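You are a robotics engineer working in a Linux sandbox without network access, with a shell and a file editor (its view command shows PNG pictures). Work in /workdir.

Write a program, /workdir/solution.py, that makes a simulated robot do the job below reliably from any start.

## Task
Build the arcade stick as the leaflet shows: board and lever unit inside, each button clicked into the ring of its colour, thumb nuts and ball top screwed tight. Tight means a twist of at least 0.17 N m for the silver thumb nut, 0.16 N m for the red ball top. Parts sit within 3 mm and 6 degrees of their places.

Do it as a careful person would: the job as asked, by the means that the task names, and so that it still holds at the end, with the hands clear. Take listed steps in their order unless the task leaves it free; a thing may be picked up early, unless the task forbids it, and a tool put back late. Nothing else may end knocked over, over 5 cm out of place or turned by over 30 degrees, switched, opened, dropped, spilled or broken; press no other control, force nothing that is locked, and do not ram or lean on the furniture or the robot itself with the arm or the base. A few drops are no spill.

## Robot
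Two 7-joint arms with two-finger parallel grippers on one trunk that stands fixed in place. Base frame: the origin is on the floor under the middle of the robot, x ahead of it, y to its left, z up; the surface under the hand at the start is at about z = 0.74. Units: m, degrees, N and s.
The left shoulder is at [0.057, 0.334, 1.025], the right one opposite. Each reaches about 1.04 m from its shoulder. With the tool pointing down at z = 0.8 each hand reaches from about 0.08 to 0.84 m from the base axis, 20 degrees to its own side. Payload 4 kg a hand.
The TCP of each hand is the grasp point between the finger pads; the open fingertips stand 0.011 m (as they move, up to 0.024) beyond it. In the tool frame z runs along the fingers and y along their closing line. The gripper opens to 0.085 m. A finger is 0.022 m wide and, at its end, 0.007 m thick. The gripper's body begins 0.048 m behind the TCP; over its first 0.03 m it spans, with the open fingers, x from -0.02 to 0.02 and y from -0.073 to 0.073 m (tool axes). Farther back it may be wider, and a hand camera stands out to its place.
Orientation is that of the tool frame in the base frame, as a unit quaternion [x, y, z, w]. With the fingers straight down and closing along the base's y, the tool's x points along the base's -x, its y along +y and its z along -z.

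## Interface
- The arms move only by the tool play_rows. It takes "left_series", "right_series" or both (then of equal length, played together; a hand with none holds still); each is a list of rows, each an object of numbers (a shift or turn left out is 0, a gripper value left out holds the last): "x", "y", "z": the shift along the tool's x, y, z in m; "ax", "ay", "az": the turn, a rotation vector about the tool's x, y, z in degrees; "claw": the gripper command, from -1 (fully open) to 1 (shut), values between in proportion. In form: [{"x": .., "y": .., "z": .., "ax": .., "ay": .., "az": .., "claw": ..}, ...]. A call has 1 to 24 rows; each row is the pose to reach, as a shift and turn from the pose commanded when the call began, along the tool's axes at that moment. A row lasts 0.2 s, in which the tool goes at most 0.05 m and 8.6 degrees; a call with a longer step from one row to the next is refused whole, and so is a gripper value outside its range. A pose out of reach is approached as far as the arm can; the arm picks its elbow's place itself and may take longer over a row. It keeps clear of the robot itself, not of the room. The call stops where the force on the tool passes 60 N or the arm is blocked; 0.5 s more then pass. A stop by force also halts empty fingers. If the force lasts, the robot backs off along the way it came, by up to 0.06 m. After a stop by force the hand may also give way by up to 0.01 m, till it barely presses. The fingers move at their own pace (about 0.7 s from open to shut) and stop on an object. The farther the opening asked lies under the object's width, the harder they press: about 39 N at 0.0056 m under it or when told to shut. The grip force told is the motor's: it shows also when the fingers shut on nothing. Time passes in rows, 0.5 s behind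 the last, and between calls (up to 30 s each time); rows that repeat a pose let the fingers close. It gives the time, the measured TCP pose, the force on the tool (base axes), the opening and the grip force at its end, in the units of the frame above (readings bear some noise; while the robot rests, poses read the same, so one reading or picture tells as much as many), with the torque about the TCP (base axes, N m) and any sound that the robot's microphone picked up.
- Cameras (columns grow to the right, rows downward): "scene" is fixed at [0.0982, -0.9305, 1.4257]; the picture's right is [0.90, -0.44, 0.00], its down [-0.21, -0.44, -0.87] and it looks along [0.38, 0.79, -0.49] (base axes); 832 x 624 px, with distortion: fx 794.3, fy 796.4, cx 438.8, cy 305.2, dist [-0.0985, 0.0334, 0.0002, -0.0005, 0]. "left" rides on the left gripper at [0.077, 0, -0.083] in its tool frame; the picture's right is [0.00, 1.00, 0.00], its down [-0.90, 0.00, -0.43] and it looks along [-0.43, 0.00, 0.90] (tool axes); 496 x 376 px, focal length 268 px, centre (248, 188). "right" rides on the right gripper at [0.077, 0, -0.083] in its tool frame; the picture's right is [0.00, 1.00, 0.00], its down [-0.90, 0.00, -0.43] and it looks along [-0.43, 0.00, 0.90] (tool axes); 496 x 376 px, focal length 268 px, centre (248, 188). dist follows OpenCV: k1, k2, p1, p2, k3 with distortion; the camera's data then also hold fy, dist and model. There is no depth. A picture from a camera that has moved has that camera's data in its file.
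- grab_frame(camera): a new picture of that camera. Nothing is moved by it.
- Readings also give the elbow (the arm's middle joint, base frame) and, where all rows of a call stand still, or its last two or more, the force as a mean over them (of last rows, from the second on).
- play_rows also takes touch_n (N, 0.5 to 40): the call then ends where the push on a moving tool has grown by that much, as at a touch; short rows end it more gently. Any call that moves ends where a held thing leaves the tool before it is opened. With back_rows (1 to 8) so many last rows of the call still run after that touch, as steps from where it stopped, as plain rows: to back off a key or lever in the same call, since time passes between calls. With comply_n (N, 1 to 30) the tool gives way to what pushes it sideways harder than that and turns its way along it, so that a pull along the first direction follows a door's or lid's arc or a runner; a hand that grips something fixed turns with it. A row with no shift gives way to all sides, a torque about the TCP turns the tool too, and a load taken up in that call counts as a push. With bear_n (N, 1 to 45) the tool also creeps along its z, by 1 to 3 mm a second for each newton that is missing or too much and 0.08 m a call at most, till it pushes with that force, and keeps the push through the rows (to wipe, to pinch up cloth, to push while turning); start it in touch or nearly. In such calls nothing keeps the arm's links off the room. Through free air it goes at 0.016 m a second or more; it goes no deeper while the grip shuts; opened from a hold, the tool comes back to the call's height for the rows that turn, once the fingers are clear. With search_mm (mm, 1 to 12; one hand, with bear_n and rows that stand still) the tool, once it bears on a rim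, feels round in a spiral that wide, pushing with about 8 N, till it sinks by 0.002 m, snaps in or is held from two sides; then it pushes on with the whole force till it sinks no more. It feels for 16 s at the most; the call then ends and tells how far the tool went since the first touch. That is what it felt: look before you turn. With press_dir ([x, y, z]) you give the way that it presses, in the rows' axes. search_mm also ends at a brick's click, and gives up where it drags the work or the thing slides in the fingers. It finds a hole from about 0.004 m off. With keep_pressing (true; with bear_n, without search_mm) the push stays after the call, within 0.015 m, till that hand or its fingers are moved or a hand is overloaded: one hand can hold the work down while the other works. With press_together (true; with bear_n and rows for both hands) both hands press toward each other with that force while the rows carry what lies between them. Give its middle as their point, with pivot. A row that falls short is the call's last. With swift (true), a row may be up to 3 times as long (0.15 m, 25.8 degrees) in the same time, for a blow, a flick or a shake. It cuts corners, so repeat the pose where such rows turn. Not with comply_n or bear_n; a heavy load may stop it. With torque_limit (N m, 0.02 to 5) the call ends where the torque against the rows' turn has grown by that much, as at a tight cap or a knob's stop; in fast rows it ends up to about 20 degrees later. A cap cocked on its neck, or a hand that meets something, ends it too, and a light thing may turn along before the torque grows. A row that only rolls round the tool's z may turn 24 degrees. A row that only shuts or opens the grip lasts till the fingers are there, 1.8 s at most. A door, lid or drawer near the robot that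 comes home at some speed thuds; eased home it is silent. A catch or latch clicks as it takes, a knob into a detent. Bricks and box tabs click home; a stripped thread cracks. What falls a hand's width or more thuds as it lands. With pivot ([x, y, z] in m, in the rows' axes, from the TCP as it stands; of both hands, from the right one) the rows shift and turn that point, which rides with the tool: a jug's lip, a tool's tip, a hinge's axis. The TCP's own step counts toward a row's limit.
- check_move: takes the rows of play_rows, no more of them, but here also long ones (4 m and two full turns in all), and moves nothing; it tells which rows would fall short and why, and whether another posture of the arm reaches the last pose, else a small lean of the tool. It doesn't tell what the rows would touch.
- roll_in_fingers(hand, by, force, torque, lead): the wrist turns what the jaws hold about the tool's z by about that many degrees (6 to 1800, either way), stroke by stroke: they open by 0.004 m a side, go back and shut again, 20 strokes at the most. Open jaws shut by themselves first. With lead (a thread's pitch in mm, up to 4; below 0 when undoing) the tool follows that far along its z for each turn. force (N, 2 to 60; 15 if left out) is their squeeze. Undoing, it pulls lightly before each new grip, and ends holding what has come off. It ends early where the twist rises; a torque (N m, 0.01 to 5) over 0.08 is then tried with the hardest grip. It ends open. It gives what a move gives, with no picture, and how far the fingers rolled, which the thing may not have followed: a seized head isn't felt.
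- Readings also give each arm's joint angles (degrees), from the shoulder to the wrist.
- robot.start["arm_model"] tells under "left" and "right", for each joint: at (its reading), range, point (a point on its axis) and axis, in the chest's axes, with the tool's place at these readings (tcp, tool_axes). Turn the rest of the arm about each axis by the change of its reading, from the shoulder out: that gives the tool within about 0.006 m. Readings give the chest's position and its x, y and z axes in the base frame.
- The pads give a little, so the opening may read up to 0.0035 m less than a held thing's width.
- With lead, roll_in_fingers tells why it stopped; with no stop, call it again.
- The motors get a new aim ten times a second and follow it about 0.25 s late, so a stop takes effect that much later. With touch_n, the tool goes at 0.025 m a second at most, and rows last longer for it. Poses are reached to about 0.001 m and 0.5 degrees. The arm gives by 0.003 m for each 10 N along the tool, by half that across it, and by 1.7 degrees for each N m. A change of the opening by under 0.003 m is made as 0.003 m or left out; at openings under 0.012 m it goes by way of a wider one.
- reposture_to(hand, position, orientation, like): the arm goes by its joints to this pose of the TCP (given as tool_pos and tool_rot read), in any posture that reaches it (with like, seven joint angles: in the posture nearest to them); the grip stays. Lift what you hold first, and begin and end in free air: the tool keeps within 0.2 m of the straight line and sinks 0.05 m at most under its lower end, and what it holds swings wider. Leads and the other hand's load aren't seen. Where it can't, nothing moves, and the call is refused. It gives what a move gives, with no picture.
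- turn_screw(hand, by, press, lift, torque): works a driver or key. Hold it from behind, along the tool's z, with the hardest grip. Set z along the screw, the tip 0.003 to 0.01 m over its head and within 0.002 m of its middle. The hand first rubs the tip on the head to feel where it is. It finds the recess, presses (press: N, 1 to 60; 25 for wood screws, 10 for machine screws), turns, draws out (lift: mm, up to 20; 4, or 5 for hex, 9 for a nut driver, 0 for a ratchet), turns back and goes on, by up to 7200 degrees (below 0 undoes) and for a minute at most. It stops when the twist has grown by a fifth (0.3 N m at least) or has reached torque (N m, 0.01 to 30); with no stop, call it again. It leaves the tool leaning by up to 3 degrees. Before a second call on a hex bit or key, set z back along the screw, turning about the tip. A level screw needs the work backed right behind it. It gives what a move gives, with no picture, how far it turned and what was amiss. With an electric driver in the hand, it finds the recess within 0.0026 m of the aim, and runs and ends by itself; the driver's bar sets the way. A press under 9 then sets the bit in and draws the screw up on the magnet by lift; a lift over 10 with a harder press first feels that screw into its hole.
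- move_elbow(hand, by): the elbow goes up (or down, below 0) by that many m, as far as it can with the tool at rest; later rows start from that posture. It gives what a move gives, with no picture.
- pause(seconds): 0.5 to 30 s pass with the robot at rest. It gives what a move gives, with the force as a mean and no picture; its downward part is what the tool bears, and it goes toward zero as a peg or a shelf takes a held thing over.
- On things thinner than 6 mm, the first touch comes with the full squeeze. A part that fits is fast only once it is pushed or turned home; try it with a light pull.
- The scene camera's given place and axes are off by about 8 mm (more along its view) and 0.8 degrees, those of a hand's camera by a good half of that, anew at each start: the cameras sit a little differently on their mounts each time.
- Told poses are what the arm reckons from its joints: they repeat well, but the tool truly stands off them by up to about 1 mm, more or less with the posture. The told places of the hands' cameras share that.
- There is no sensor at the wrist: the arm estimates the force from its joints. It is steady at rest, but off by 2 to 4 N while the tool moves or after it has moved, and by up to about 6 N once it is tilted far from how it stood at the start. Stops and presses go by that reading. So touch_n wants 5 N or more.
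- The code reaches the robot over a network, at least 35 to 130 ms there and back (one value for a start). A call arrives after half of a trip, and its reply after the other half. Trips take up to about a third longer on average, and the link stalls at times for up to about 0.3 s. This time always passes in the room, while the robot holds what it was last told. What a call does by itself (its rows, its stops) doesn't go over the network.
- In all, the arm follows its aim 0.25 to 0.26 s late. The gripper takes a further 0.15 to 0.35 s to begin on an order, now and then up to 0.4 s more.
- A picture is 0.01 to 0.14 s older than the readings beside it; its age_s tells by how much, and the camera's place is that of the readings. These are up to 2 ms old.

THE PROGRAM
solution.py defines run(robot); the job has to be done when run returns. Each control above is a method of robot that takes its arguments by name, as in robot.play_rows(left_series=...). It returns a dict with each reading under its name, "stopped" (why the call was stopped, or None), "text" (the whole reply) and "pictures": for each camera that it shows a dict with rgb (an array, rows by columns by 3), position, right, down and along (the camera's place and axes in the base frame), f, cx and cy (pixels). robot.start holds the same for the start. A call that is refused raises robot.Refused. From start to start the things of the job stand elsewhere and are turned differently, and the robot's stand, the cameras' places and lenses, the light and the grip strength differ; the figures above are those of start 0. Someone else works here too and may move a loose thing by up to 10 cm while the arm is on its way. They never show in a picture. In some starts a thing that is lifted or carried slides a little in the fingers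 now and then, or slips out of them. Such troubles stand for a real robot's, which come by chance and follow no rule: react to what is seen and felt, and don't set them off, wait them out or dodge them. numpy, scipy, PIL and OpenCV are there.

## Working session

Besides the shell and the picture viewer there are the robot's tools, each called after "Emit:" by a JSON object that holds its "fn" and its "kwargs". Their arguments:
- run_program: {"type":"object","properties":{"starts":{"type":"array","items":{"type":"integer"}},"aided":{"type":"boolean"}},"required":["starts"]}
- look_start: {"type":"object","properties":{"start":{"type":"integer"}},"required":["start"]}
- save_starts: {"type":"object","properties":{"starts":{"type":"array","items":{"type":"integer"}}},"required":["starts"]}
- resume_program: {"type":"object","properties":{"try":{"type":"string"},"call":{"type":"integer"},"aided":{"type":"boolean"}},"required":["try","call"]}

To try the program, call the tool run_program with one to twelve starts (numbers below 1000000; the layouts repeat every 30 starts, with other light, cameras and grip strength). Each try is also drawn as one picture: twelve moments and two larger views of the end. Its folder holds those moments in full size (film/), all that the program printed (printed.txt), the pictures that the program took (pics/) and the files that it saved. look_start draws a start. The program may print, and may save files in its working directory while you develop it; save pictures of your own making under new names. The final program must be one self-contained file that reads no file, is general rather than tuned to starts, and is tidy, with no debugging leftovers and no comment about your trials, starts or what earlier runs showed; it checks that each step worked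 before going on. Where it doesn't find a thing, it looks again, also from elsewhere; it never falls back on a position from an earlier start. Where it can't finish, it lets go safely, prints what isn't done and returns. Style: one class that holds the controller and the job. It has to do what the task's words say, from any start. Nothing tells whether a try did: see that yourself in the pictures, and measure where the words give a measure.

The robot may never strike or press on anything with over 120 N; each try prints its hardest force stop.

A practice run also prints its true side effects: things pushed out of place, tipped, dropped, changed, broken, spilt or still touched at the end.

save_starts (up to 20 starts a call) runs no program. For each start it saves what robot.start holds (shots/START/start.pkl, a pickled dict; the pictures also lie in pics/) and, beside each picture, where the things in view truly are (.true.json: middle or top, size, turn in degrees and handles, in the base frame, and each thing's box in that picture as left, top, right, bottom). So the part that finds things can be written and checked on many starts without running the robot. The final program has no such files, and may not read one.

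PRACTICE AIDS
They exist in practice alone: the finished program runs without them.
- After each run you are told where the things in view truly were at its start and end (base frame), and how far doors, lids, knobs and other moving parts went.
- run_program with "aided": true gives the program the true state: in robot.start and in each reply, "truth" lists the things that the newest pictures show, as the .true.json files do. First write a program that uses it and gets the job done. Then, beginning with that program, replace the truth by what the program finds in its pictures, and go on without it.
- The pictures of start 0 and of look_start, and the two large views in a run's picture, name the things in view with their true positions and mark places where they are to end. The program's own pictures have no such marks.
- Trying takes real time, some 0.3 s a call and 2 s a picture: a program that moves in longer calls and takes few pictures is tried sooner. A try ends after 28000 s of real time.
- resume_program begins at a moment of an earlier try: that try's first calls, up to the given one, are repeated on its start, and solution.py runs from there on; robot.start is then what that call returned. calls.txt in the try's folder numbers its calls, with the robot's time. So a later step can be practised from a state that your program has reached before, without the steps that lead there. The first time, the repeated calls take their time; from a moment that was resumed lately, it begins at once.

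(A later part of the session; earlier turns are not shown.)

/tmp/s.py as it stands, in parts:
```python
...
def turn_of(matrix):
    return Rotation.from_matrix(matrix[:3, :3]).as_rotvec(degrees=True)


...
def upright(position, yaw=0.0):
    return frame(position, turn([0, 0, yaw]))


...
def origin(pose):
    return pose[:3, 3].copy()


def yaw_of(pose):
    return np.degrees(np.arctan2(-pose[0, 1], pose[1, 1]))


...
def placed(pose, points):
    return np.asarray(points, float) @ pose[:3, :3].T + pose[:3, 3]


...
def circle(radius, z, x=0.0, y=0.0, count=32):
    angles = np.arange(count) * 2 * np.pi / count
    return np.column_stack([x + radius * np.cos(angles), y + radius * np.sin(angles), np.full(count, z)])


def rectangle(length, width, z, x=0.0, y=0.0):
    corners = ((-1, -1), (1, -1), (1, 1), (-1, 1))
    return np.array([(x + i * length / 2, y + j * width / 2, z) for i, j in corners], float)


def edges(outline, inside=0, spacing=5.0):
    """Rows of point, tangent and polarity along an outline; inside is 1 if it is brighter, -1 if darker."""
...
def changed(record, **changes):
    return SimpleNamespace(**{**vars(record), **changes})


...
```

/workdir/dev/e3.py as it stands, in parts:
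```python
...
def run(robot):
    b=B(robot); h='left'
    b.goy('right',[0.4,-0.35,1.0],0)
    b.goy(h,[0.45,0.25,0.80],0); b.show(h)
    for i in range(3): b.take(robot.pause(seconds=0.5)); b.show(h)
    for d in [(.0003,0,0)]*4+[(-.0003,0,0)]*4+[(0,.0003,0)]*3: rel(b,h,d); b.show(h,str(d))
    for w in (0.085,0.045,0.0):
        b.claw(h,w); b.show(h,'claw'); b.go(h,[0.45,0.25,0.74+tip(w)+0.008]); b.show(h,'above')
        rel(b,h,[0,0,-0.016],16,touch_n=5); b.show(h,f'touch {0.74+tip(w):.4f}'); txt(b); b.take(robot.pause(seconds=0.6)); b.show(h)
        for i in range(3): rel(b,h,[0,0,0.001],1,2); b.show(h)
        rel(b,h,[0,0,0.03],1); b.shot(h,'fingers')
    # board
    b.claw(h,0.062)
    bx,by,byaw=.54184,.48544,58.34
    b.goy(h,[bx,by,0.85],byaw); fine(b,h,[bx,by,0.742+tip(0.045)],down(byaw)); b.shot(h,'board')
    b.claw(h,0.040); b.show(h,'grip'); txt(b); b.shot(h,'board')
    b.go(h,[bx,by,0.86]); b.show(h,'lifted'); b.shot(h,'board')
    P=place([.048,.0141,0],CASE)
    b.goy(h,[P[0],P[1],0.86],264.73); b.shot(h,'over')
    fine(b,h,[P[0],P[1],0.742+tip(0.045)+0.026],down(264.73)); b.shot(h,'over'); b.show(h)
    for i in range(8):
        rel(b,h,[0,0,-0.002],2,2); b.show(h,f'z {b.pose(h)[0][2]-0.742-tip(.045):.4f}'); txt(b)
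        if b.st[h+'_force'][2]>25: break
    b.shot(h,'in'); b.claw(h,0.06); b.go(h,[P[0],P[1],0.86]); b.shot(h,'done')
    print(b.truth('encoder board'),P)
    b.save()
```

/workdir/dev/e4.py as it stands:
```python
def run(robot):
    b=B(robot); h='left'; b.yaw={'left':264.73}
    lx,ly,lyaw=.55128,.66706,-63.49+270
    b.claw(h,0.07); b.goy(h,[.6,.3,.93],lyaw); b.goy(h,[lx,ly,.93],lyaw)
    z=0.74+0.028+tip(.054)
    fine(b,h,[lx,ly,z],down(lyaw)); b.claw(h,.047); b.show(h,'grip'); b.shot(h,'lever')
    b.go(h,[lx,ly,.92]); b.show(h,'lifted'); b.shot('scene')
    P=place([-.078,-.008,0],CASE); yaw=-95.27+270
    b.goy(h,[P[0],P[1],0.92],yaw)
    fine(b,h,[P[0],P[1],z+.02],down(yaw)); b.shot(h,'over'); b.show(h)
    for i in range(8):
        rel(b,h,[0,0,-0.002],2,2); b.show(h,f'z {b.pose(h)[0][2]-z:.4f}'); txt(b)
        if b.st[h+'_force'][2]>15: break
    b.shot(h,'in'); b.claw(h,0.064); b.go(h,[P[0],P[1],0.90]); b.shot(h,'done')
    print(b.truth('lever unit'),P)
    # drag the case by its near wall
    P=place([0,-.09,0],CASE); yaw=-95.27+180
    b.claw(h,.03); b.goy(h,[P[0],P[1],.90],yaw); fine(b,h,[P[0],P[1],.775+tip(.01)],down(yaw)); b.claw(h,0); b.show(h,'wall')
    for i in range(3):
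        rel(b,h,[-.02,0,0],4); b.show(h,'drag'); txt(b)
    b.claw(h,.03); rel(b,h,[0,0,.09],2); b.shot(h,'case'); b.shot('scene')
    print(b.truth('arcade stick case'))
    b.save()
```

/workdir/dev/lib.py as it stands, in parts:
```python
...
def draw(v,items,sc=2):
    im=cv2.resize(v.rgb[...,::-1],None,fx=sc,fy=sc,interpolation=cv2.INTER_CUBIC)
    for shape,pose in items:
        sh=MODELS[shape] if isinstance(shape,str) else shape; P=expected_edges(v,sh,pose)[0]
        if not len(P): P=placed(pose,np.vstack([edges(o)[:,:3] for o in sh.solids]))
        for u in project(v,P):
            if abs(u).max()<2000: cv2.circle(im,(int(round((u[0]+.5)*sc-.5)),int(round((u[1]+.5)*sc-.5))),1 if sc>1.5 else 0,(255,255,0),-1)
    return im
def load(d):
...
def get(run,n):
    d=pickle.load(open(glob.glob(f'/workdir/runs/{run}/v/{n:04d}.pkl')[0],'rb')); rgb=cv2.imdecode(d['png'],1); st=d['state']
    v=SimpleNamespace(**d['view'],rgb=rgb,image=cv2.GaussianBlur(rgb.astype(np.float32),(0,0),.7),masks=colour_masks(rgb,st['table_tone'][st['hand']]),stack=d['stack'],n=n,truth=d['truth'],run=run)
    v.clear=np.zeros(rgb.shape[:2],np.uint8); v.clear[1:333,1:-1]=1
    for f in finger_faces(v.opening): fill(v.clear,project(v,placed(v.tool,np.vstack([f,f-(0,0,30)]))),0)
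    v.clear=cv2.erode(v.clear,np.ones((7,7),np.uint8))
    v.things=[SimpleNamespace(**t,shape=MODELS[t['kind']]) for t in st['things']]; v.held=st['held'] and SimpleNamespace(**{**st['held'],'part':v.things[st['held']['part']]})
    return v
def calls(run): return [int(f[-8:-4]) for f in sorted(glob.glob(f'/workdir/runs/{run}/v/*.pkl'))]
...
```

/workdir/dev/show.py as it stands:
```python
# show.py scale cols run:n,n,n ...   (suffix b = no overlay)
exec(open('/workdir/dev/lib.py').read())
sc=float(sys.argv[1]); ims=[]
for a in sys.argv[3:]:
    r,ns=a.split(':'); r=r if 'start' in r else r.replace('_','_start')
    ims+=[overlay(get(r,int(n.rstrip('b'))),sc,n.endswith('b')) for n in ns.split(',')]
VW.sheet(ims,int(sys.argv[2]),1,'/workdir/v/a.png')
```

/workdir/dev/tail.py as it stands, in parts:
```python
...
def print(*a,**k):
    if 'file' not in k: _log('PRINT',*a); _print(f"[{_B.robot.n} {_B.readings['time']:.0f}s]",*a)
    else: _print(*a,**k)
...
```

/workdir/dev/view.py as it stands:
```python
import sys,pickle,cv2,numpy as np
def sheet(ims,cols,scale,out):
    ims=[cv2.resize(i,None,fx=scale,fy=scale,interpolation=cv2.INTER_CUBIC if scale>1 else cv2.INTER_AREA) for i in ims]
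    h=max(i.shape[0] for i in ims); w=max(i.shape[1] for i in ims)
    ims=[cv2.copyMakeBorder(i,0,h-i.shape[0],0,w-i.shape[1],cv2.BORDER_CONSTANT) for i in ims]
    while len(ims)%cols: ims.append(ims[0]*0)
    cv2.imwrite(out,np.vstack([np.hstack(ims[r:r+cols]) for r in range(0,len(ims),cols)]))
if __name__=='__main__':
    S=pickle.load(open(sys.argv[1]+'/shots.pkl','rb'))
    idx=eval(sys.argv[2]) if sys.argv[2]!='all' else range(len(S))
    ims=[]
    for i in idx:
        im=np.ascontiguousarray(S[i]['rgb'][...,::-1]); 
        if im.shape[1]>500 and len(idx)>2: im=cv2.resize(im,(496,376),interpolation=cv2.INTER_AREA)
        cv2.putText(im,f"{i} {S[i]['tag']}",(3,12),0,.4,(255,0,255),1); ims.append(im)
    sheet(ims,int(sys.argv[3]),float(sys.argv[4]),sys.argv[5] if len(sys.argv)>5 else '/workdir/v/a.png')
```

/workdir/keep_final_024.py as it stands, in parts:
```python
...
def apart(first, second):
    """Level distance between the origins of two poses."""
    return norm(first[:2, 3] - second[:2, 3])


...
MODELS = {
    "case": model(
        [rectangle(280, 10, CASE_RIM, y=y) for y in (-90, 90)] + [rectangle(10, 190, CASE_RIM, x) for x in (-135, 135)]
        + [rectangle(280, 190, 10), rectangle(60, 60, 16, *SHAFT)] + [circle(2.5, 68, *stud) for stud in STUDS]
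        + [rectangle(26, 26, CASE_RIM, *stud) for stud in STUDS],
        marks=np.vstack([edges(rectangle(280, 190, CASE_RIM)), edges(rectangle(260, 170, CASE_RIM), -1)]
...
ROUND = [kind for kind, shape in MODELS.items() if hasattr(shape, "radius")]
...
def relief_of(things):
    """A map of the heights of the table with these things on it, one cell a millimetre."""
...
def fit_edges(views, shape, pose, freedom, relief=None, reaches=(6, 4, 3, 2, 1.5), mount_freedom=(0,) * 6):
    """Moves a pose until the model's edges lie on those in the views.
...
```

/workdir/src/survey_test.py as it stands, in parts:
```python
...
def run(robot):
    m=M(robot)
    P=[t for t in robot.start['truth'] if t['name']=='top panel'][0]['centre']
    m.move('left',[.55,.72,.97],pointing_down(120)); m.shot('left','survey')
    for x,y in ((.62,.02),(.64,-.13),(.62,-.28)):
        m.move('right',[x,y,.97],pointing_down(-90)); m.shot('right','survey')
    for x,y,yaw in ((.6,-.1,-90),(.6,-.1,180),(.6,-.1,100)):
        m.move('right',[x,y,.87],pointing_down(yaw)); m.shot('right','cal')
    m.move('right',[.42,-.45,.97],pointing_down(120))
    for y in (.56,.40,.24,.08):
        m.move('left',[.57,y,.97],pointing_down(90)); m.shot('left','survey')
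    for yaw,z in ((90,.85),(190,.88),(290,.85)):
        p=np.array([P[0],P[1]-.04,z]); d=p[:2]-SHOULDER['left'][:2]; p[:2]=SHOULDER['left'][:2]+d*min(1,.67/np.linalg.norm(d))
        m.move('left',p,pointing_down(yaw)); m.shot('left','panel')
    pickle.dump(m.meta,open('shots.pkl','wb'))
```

View /workdir/v/a.png

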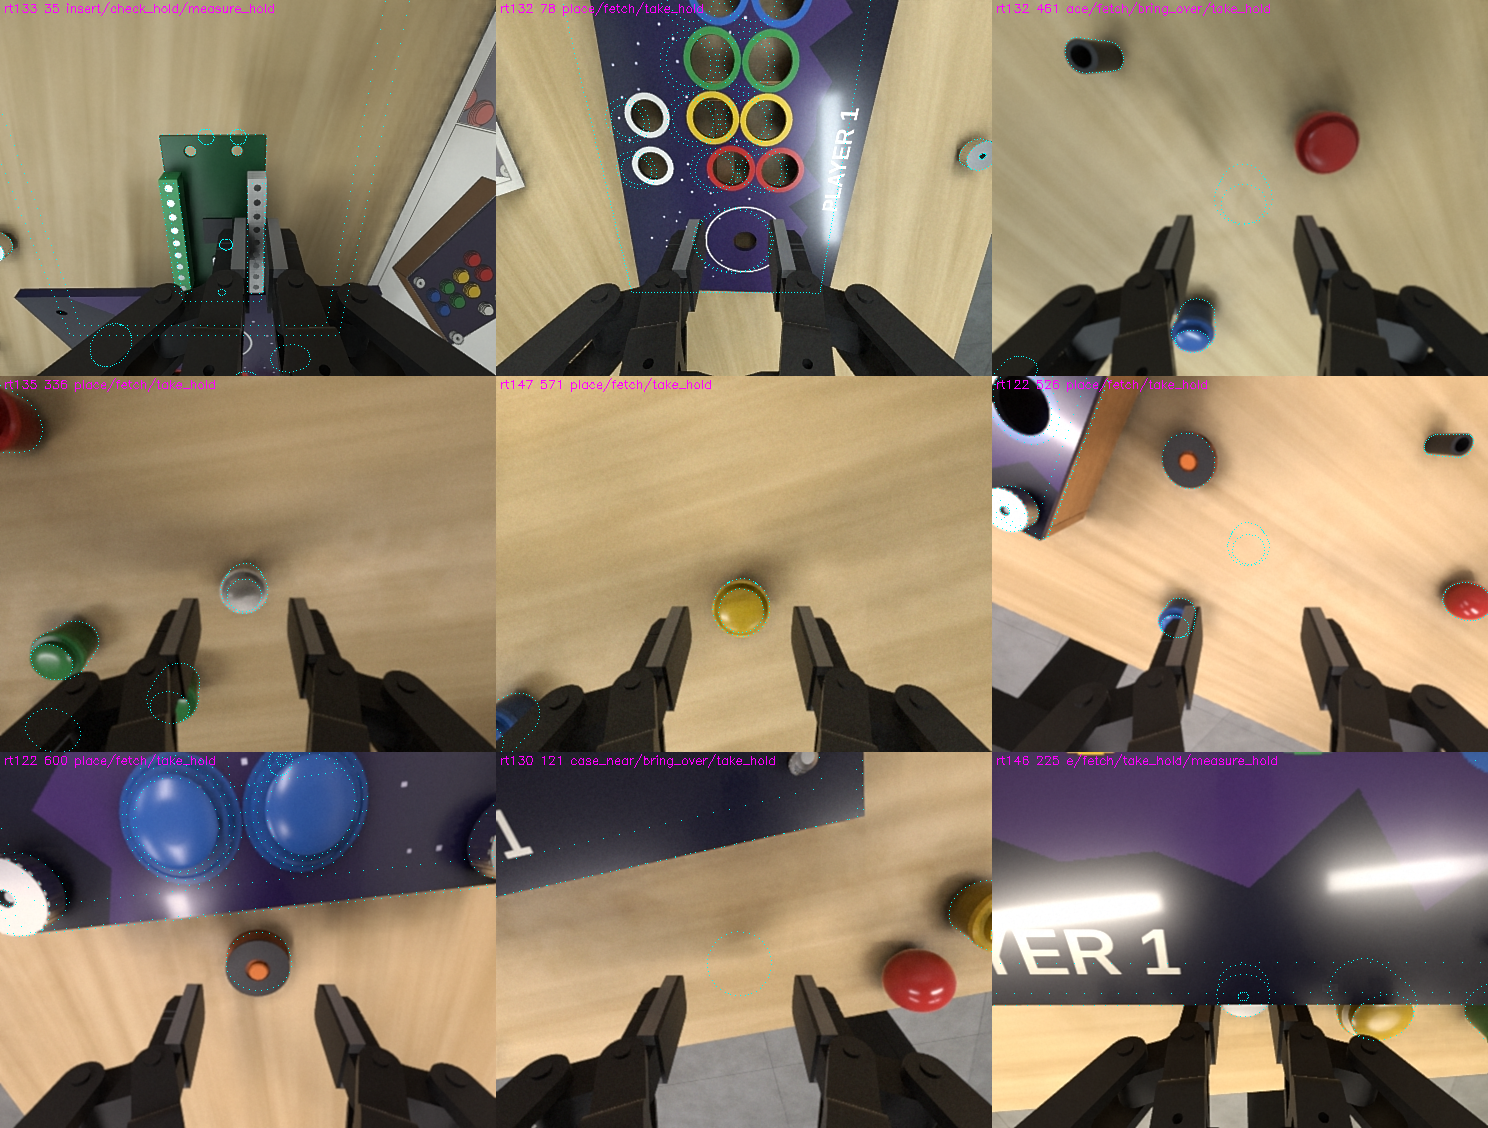

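```bash
cd /workdir && W=220 ./lg 024_133 31 36 | grep -v FIT; sed -n 30,38p runs/024_start133/calls.txt | cut -c1-200; ls runs/024_start133/pics | tr '\n' ' ' | cut -c1-900; python - <<'EOF'
exec(open('/workdir/dev/lib.py').read())
a,b=get('024_start133',32),get('024_start133',35); print(calls('024_start133')); print(abs(a.image-b.image).mean(), origin(a.told),origin(b.told),origin(a.tool),origin(b.tool))
EOF
python dev/show.py 1 3 024_133:32b,35b
```

```text
31 58s l take/fing 1 [637.5 704. 767.2] y-24 l0 e [0.4 0. -0.6] F [-1.3 -2.2 3.3] Tz 0.32 w8.0 g43 J-112
33 59s l insert/travel/rise/move 3 [636.5 703.9 831.1] y-24 l0 e [-0.6 -0.1 -0.6] F [1.5 -1.8 -1.1] Tz 0.02 w8.0 g42 J-113
34 63s l insert/travel 17 [686.6 141.4 834.2] y-86 l1 e [0.8 7.4 2.5] F [-0.2 6.7 1.3] Tz -0.04 w8.0 g43 J-103
35 63s PRINT Trying again: the case is not where it was.
36 67s l set_down/travel 17 [637.8 701.4 822.6] y-24 l1 e [0. -2.2 16.2] F [-1.7 -1.5 -0.6] Tz 0.06 w0.0 g34 J-112 STOP stopped in row 16 (left hand): the held thing left the tool; the commanded pose is now the measured 
36 67s PRINT Trying again: the board slipped out of the fingers.
30 56.6 s play_rows
31 58.0 s play_rows
32 58.0 s grab_frame
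33 59.2 s play_rows
34 63.2 s play_rows
35 63.2 s grab_frame
36 67.1 s play_rows
37 68.5 s play_rows
38 73.2 s play_rows
000_left.json 000_left.png 000_right.json 000_right.png 000_scene.json 000_scene.png 004_right.json 004_right.png 006_right.json 006_right.png 008_right.json 008_right.png 012_left.json 012_left.png 014_left.json 014_left.png 016_left.json 016_left.png 019_left.json 019_left.png 021_left.json 021_left.png 024_left.json 024_left.png 026_left.json 026_left.png 029_left.json 029_left.png 032_left.json 032_left.png 034_left.json 034_left.png 039_left.json 039_left.png 043_left.json 043_left.png 050_left.json 050_left.png 052_left.json 052_left.png 055_left.json 055_left.png 060_left.json 060_left.png 062_left.json 062_left.png 065_left.json 065_left.png 067_left.json 067_left.png 069_left.json 069_left.png 073_right.json 073_right.png 075_right.json 075_right.png 078_right.json 078_right.png 083_left.json 083_left.png 085_left.json 085_left.png 087_left.json 087_left.png 089_left.json 089_le
[3, 5, 7, 10, 12, 14, 16, 18, 20, 22, 24, 26, 28, 32, 35, 40, 42, 44, 48, 50, 52, 54, 56, 59, 61, 63, 67, 69, 71, 73, 75, 78, 80, 82, 85, 87, 89, 91, 93, 96, 98, 100]
38.02169 [566.2 734.5 850.3] [679.8 217.3 918.1] [637.5 704.  767.2] [686.6 141.4 834.2]
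```

View /workdir/v/a.png

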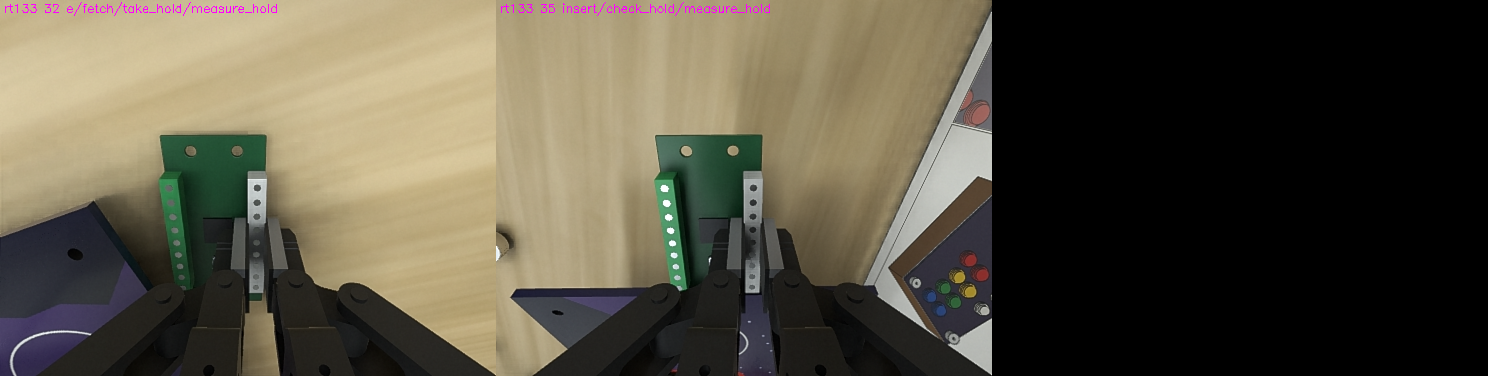

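View /workdir/runs/024_start133/film.png

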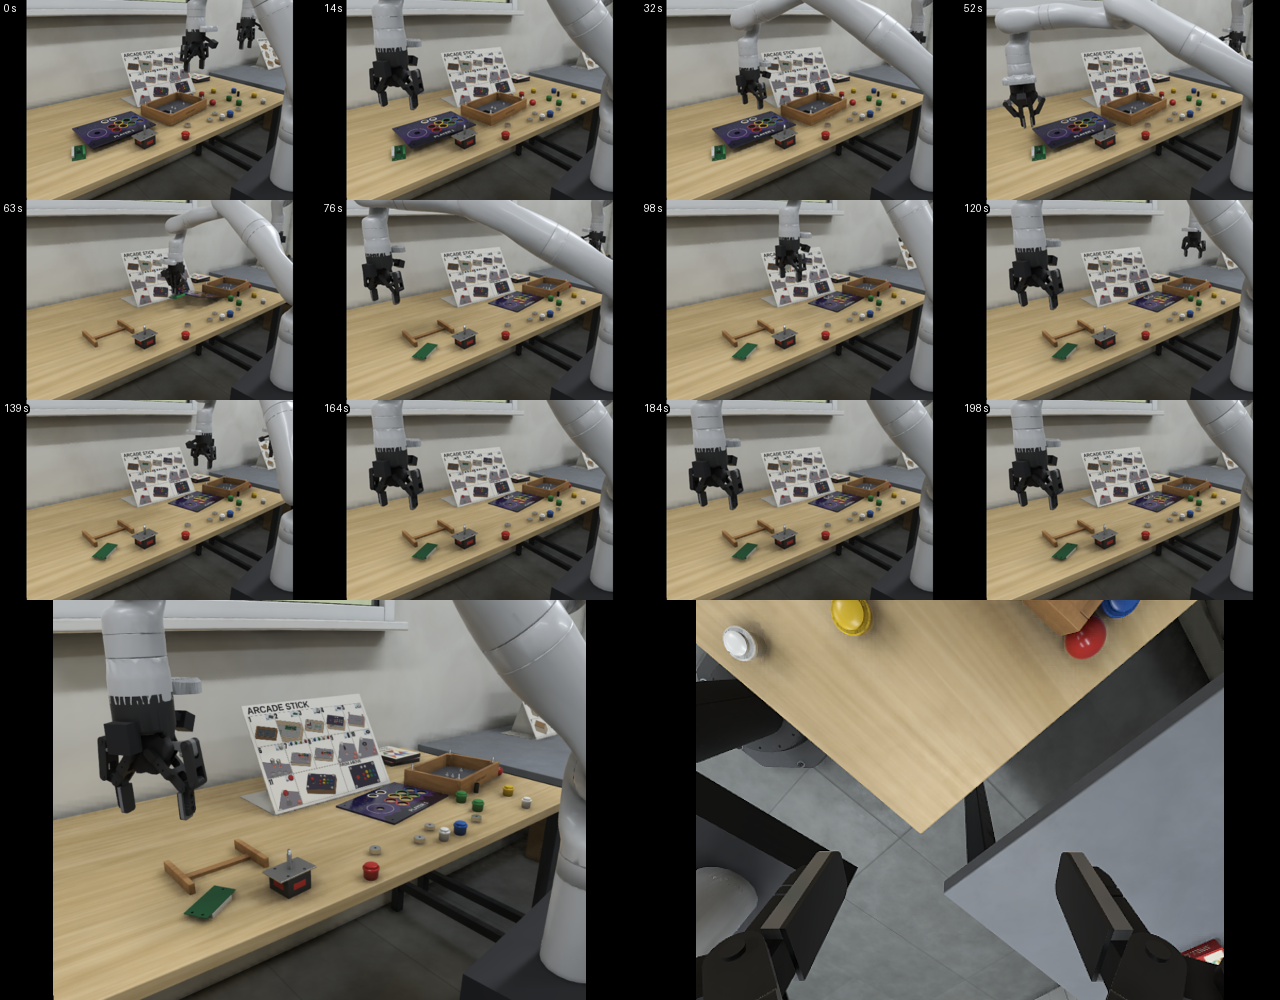

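```bash
cd /workdir && ls shots | tr '\n' ' '; cat > dev/t15.py <<'EOF'
exec(open('/workdir/dev/lib.py').read())
import json
for s in range(30):
    T={}
    for f in glob.glob(f'/workdir/shots/{s}/pics/*.true.json')+glob.glob(f'/workdir/shots/{s}/*.true.json'):
        d=json.load(open(f)); d=d if isinstance(d,list) else next(x for x in d.values() if isinstance(x,list))
        for t in d: T[t['name']]=t
    try:
        g=lambda n:upright(np.array(T[n].get('centre',T[n].get('middle')))*1000,T[n].get('yaw',T[n].get('turn',0)))
        p,b,l=g('top panel'),g('encoder board'),g('lever unit')
    except Exception as e: print(s,'?',e); continue
    def gap(q,r):
        P=placed(inv(p)@q,edges(r,0,1)[:,:3])[:,:2]; d=abs(P)-(140,95); return (norm(np.maximum(d,0),axis=1)+np.minimum(d.max(1),0)).min()
    gb,gl=gap(b,rectangle(96,45,0)),gap(l,rectangle(54,84,0))
    if min(gb,gl)<25: print(s,'board gap %.0f'%gb,origin(inv(p)@b)[:2].round(),round(yaw_of(inv(p)@b)),'lever gap %.0f'%gl)
EOF
python dev/t15.py
```

```text
0 1 10 11 12 13 14 15 16 17 18 19 2 20 21 22 23 24 25 26 27 28 29 3 4 5 6 7 8 9 3 board gap -48 [133.  -1.] 116 lever gap 55
9 board gap 40 [ 105. -162.] 6 lever gap 19
10 board gap 15 [  48. -161.] -100 lever gap 67
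12 board gap -11 [ 121. -108.] -2 lever gap 55
13 board gap -6 [-172.  -54.] 70 lever gap 33
14 board gap -34 [141. -57.] -74 lever gap 42
15 board gap 20 [  39. -163.] 91 lever gap 27
17 board gap -5 [ 110. -139.] 95 lever gap 57
20 board gap 19 [ 114. -166.] 121 lever gap 47
21 board gap 24 [  60. -170.] -104 lever gap 30
22 board gap -51 [124. -60.] 106 lever gap 56
25 board gap 24 [ -25. -171.] -110 lever gap 40
26 board gap 34 [  49. -178.] 44 lever gap 23
28 board gap 63 [  66. -186.] -7 lever gap 24
```

```bash
cd /workdir
python - <<'EOF'
import re,glob,numpy as np
A={3:[],19:[]}
for d in sorted(glob.glob('/workdir/runs/02[234]*')):
    J=0;k=None;a=0
    for l in open(d+'/log.txt'):
        if ' STEP ' in l or ' END' in l:
            if a: A[19 if k==19 else 3].append(a0)
            a=0;k=int(l.split()[3]) if 'STEP' in l else None
        m=re.search(r' g(\S+) J(\S+)',l)
        if m:
            j=float(m[2])
            if 'screw_tight/roll' in l and float(m[1])>10:
                a+=(j-J+5)%360-5
                if 'STOP' in l: a0=a
            J=j
for k in A: print(k,len(A[k]),np.percentile(A[k],[0,5,25,50,75,95,100]))
EOF
cat > dev/t16.py <<'EOF'
# collect close views before grasps and in-hand views
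exec(open('/workdir/dev/lib.py').read())
import os
out=[]
for run in [os.path.basename(d) for p in sys.argv[1:] for d in sorted(glob.glob(f'/workdir/runs/{p}*'))]:
    for l in open(f'/workdir/runs/{run}/log.txt'):
        if ' FIT ' in l:
            n=int(l.split()[0]); st=l.split()[3]; tag='close' if st.endswith('take_hold/confirm') else 'hold' if st.endswith('take_hold/measure_hold') else 'check' if st.endswith('check_hold') else None
            if tag:
                d=pickle.load(open(f'/workdir/runs/{run}/v/{n:04d}.pkl','rb')); s=d['state']; tool=d['view']['tool']
                t=s['things'][s['held']['part']] if s['held'] else min((t for t in s['things'] if not t['fitted'] and t['kind'] not in('spool','rest')),key=lambda t:apart(t['pose'],tool))
                if t['kind'] in ROUND and (s['held'] or apart(t['pose'],tool)<25): out.append((tag,t['kind'],run,n,t['pose']))
pickle.dump(out,open('/workdir/dev/close.pkl','wb')); print(len(out))
EOF
python dev/t16.py 022 023 024
cat > dev/t17.py <<'EOF'
exec(open('/workdir/dev/lib.py').read())
import os; from multiprocessing import Pool
cv2.setNumThreads(1); exec(os.environ.get('X',''))
C=[c for c in pickle.load(open('/workdir/dev/close.pkl','rb')) if c[0]=='close']
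def job(c):
    _,k,run,n,pose=c; v=get(run,n); rel=relief_of([t for t in v.things if not(t.kind==k and apart(t.pose,pose)<1)])
    f=[fit_edges([v],MODELS[k],pose,(4,4,0,0,0,0),rel,r) for r in((10,7,5,3,2,1.5),(4,3,2,1.5))]
    return k,f[0].support,f[1].support,apart(f[1].pose,pose),run[1:3]+'_'+run[9:]+f':{n}'
R=Pool(2).map(job,C)
for k in ROUND:
    S=[r for r in R if r[0]==k]; P=lambda i:np.percentile([r[i] for r in S],[3,10,50])
    print(k,len(S),P(1),P(2),'d',np.percentile([r[3] for r in S],[50,95]),['%.2f %.2f %s'%(r[1],r[2],r[4]) for r in sorted(S,key=lambda r:max(r[1:3]))[:3]])
EOF
python dev/t17.py
```

```text
3 70 [1379.   1439.05 1555.   1692.   1859.75 1937.55 2002.  ]
19 22 [ 999.   1002.95 1052.5  1092.5  1126.5  1142.95 1146.  ]
1279
red button 55 [0.62 0.71 0.82] [0.66 0.72 0.82] d [0.28 0.83] ['0.00 0.00 24_132:461', '0.61 0.63 24_135:502', '0.63 0.67 24_132:472']
yellow button 43 [0.51 0.67 0.78] [0.66 0.71 0.79] d [0.31 0.74] ['0.62 0.62 24_135:522', '0.67 0.64 23_94:560', '0.67 0.70 24_120:420']
green button 35 [0.67 0.72 0.79] [0.66 0.73 0.79] d [0.27 0.67] ['0.62 0.62 24_120:440', '0.67 0.66 23_94:483', '0.72 0.72 24_130:485']
blue button 36 [0.71 0.72 0.8 ] [0.7  0.72 0.8 ] d [0.37 0.86] ['0.62 0.59 24_135:562', '0.71 0.71 24_120:460', '0.72 0.72 23_90:483']
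white button 57 [0.4  0.68 0.8 ] [0.57 0.68 0.79] d [0.32 0.62] ['0.41 0.45 24_135:347', '0.42 0.57 24_135:336', '0.38 0.58 24_135:358']
nut 113 [0.7  0.81 0.94] [0.69 0.8  0.94] d [0.29 0.6 ] ['0.08 0.11 23_113:220', '0.64 0.61 24_129:204', '0.68 0.63 24_122:92']
cover 24 [0.97 1.   1.  ] [0.97 0.99 1.  ] d [0.26 0.66] ['0.96 0.96 24_146:675', '0.98 0.98 24_132:585', '1.00 1.00 22_60:248']
washer 26 [0.44 0.74 0.85] [0.46 0.74 0.85] d [0.29 1.37] ['0.44 0.44 24_122:612', '0.44 0.47 24_122:600', '0.71 0.71 23_90:685']
ball 40 [0.77 0.88 1.  ] [0.76 0.88 1.  ] d [0.33 0.7 ] ['0.11 0.02 24_130:121', '0.77 0.75 24_135:640', '0.79 0.79 22_82:251']
```

```bash
cd /workdir && cat > dev/t18.py <<'EOF'
exec(open('/workdir/dev/lib.py').read())
import os; exec(os.environ.get('X',''))
sh=changed(MODELS['washer'],inside=0,marks=edges(circle(7.4,2,count=16)))
C=[c for c in pickle.load(open('/workdir/dev/close.pkl','rb')) if c[1]=='washer']
ims=[];line=''
for tag,k,run,n,pose in C:
    v=get(run,n)
    if tag=='close':
        f=fit_edges([v],sh,pose,(4,4,0,0,0,0),None,(4,3,2,1.5)); print(line); line=f'{run[1:3]}_{run[9:]}:{n} close {f.support:.2f}'; last=f.pose
    else:
        w=changed(v,camera=inv(v.tool)@v.camera); p0=inv(v.tool)@last if tag=='hold' else hp
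        f=fit_edges([w],sh,p0,(2,2,0,0,0 if tag=='hold' else 3,0),None,(4,3,2,1.5)); hp=f.pose
        line+=f' | {tag} {f.support:.2f} d{(origin(f.pose)-origin(p0))[:2]} '+(f'r{turn_of(f.pose@inv(p0))[1]:.1f} w{v.opening:.1f}' if tag!='hold' else '')
        if tag=='check': ims.append(draw(w,[(sh,f.pose)],1.6)[300:470,310:480])
print(line)
while len(ims)%8: ims.append(ims[0]*0)
cv2.imwrite('v/a.png',np.vstack([np.hstack(ims[i:i+8]) for i in range(0,len(ims),8)]))
EOF
python dev/t18.py
```

```text
22_60:274 close 0.84 | hold 0.89 d[0.   0.86]  | check 0.97 d[-0.44  0.44] r-1.2 w36.4
22_63:272 close 0.94 | hold 0.95 d[-0.11  0.5 ]  | check 0.86 d[-1.58 -0.37] r-4.9 w35.2
22_63:294 close 0.86 | hold 1.00 d[0.4  0.23]  | check 0.86 d[-0.08 -0.16] r-1.1 w35.2
22_65:271 close 0.86 | hold 0.95 d[-0.16 -0.45]  | check 1.00 d[0.31 0.39] r-1.6 w36.9
22_70:250 close 0.92 | hold 0.95 d[0.15 0.8 ]  | check 0.92 d[-0.34  0.15] r-1.5 w37.5 | check 0.87 d[ 0.42 -0.2 ] r-0.8 w37.5
22_71:193 close 0.98 | hold 0.78 d[ 0.66 -0.79]  | check 0.94 d[0.46 0.21] r0.2 w35.2
22_78:203 close 0.74 | hold 0.86 d[0.51 0.41]  | check 0.89 d[-0.3  -0.23] r-1.4 w36.3
22_82:231 close 0.90 | hold 0.92 d[ 0.23 -0.75]  | check 0.89 d[-0.08 -0.53] r-0.2 w37.9
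23_113:656 close 0.90 | hold 0.84 d[-0.47 -0.66]  | check 0.97 d[0.29 0.02] r-0.1 w37.5
23_90:685 close 0.92 | hold 0.92 d[ 0.28 -0.08]  | check 0.92 d[-0.56  0.15] r-0.9 w38.1
23_94:637 close 0.88 | hold 0.92 d[ 0.12 -0.46]  | check 0.84 d[-0.41  0.08] r-1.2 w36.4
23_96:599 close 0.98 | hold 0.78 d[ 0.3 -0. ]  | check 0.94 d[ 0.6  -0.01] r-0.4 w36.8
23_97:691 close 0.90 | hold 0.87 d[-0.06 -0.46]  | check 0.97 d[-0.23  0.07] r-0.6 w37.6
24_120:599 close 0.88 | hold 0.89 d[0.27 0.81]  | check 0.89 d[-0.18  0.05] r-0.1 w36.3
24_121:618 close 0.80 | hold 0.91 d[0.07 0.48]  | check 0.97 d[ 0.42 -0.39] r-0.0 w35.2
24_122:578 close 0.76 | hold 0.82 d[-0.05  0.13]  | check 0.90 d[-0.51  0.21] r-0.3 w38.1
24_122:600 close 0.30
24_122:612 close 0.32
24_122:624 close 0.68 | hold 0.69 d[-0.42  0.5 ]  | check 0.94 d[-0.02 -0.1 ] r0.5 w35.7
24_128:608 close 0.90 | hold 0.92 d[ 0.06 -0.37]  | check 0.86 d[-0.14  0.08] r-1.3 w36.0
24_129:569 close 0.86 | hold 0.79 d[-0.11  0.25]  | check 0.87 d[ 0.33 -0.01] r-1.5 w37.6
24_130:661 close 0.86 | hold 0.89 d[ 0.12 -0.05]  | check 0.79 d[-0.17 -0.26] r-0.7 w37.7
24_132:605 close 0.82 | hold 0.78 d[-0.25  0.81]  | check 0.87 d[ 0.18 -0.49] r-0.3 w36.7
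24_135:610 close 0.78 | hold 0.87 d[-0.2  -0.03]  | check 0.92 d[-0.79 -0.08] r-0.8 w37.6 | check 0.92 d[ 0.13 -0.  ] r-1.4 w37.2
24_144:655 close 0.74 | hold 0.87 d[-0.09 -0.34]  | check 0.84 d[0.52 0.42] r-0.8 w36.7
24_146:695 close 0.80 | hold 0.89 d[-0.06 -0.72]  | check 1.00 d[ 0.03 -0.08] r-1.8 w35.6
```

View /workdir/v/a.png

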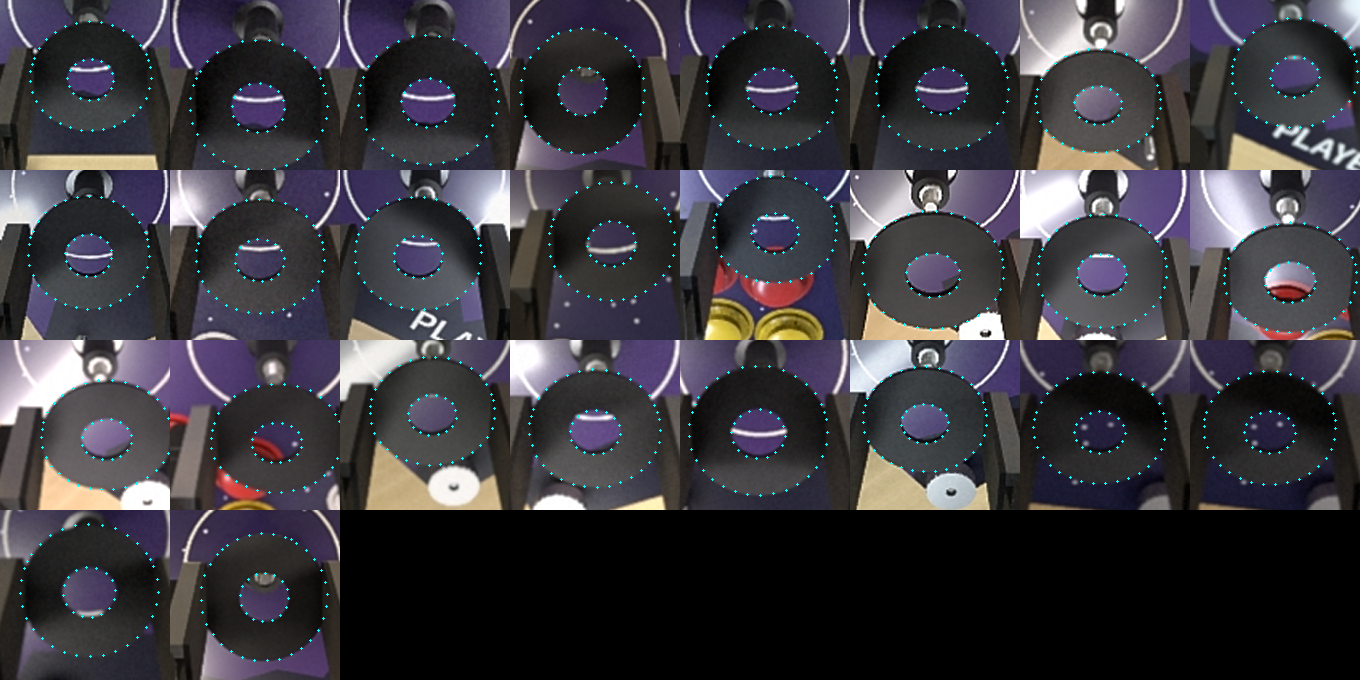

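```bash
cd /workdir && cat > dev/t19.py <<'EOF'
exec(open('/workdir/dev/lib.py').read())
import os; from multiprocessing import Pool
cv2.setNumThreads(1)
MODELS['washer']=changed(MODELS['washer'],inside=0,marks=edges(circle(7.4,2,count=16)))
exec(os.environ.get('X',''))
C=pickle.load(open('/workdir/dev/close.pkl','rb'))
P=[(a,b) for a,b in zip(C,C[1:]) if a[0]=='hold' and b[0]=='check' and a[2]==b[2] and (len(sys.argv)<2 or a[1] in sys.argv)]
def job(p):
    k,run=p[0][1:3]; a,b=get(run,p[0][3]),get(run,p[1][3]); T=lambda v:changed(v,camera=inv(v.tool)@v.camera)
    f=fit_edges([T(a)],MODELS[k],a.held.pose,(2,2,0,0,0,0),None,(4,3,2,1.5)); g=fit_edges([T(b)],MODELS[k],f.pose,(2,2,0,0,0,0),None,(4,3,2,1.5))
    return k,f.support,g.support,(origin(g.pose)-origin(f.pose))[:2],run[1:3]+'_'+run[9:]+f':{b.n}',(origin(f.pose)-origin(a.held.pose))[:2]
R=Pool(2).map(job,P)
for k in ROUND:
    S=[r for r in R if r[0]==k]; Q=lambda i:np.percentile([r[i] for r in S],[0,10,50])
    if S: print(k,len(S),Q(1),Q(2),'pick d',np.mean([r[5] for r in S],0),np.std([r[5] for r in S],0),'check d',np.median([r[3] for r in S],0),np.std([r[3] for r in S],0),[f'{r[3]} {r[2]:.2f} {r[4]}' for r in sorted(S,key=lambda r:-norm(r[3]))[:3] if norm(r[3])>.7])
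EOF
python dev/t19.py; X="MODELS['cover']=changed(MODELS['cover'],inside=0,marks=edges(circle(4.7,28.6,count=16),-1))" python dev/t19.py cover
```

```text
red button 47 [0.57 0.74 0.84] [0.56 0.65 0.82] pick d [-0.09  0.15] [0.27 0.67] check d [ 0.04 -0.  ] [0.29 0.3 ] ['[-0.18  1.26] 0.56 22_78:121', '[-0.58 -0.53] 0.89 22_60:234', '[-0.78 -0.02] 0.89 24_146:460']
yellow button 40 [0.64 0.74 0.85] [0.49 0.64 0.79] pick d [-0.03  0.1 ] [0.34 0.65] check d [-0.02  0.02] [0.42 0.2 ] ['[1.16 0.07] 0.92 22_82:179', '[-0.9  -0.12] 0.94 24_120:427', '[-0.8   0.19] 0.64 23_97:541']
green button 31 [0.56 0.67 0.8 ] [0.67 0.69 0.83] pick d [-0.04 -0.1 ] [0.26 0.51] check d [-0.01  0.2 ] [0.35 0.24] ['[0.85 0.2 ] 0.88 24_146:611', '[-0.83  0.11] 0.69 23_97:641', '[ 0.72 -0.07] 0.76 24_128:555']
blue button 31 [0.59 0.74 0.83] [0.58 0.67 0.83] pick d [-0.02 -0.17] [0.28 0.42] check d [0.04 0.15] [0.35 0.28] ['[ 0.9  -0.25] 0.70 24_146:662', '[-0.73  0.57] 0.94 24_120:467', '[0.37 0.7 ] 0.83 24_128:474']
white button 40 [0.68 0.75 0.83] [0.61 0.73 0.84] pick d [-0.01  0.05] [0.28 0.85] check d [-0.17  0.03] [0.34 0.26] ['[-0.65  0.52] 0.87 22_78:100', '[-0.7 -0.4] 0.61 23_96:359', '[-0.69  0.24] 0.84 23_96:339']
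nut 94 [0.42 0.86 0.97] [0.38 0.81 0.94] pick d [-0.04  0.13] [0.34 0.7 ] check d [-0.03  0.  ] [0.4  0.22] ['[-2.2  -0.05] 0.38 23_97:305', '[-1.19 -0.48] 0.73 23_97:283', '[-1.03 -0.15] 0.92 23_94:285']
cover 23 [0.95 1.   1.  ] [0.74 0.88 1.  ] pick d [-0.01  0.05] [0.25 0.57] check d [-0.02  0.09] [0.31 0.26] ['[ 0.68 -0.47] 1.00 24_120:586', '[-0.77 -0.3 ] 0.88 24_146:682']
washer 24 [0.69 0.79 0.89] [0.68 0.82 0.9 ] pick d [-0.06  0.02] [0.25 0.54] check d [-0.11  0.01] [0.4  0.27] ['[-0.96 -0.4 ] 0.68 22_63:279', '[-0.76 -0.09] 0.89 24_135:617']
ball 22 [0.55 0.61 0.75] [0.56 0.6  0.72] pick d [0.18 0.17] [0.42 0.41] check d [ 0.08 -0.05] [0.46 0.25] ['[1.2  0.35] 0.90 23_96:625', '[1.16 0.13] 0.89 23_94:680', '[0.75 0.13] 0.87 24_132:647']
cover 23 [0.58 0.68 1.  ] [0.54 0.62 0.93] pick d [-0.06  0.04] [0.26 0.58] check d [-0.04  0.09] [0.32 0.27] ['[-0.91 -0.2 ] 0.59 24_146:682', '[ 0.73 -0.47] 1.00 24_120:586', '[0.18 0.7 ] 0.77 24_122:565']
```

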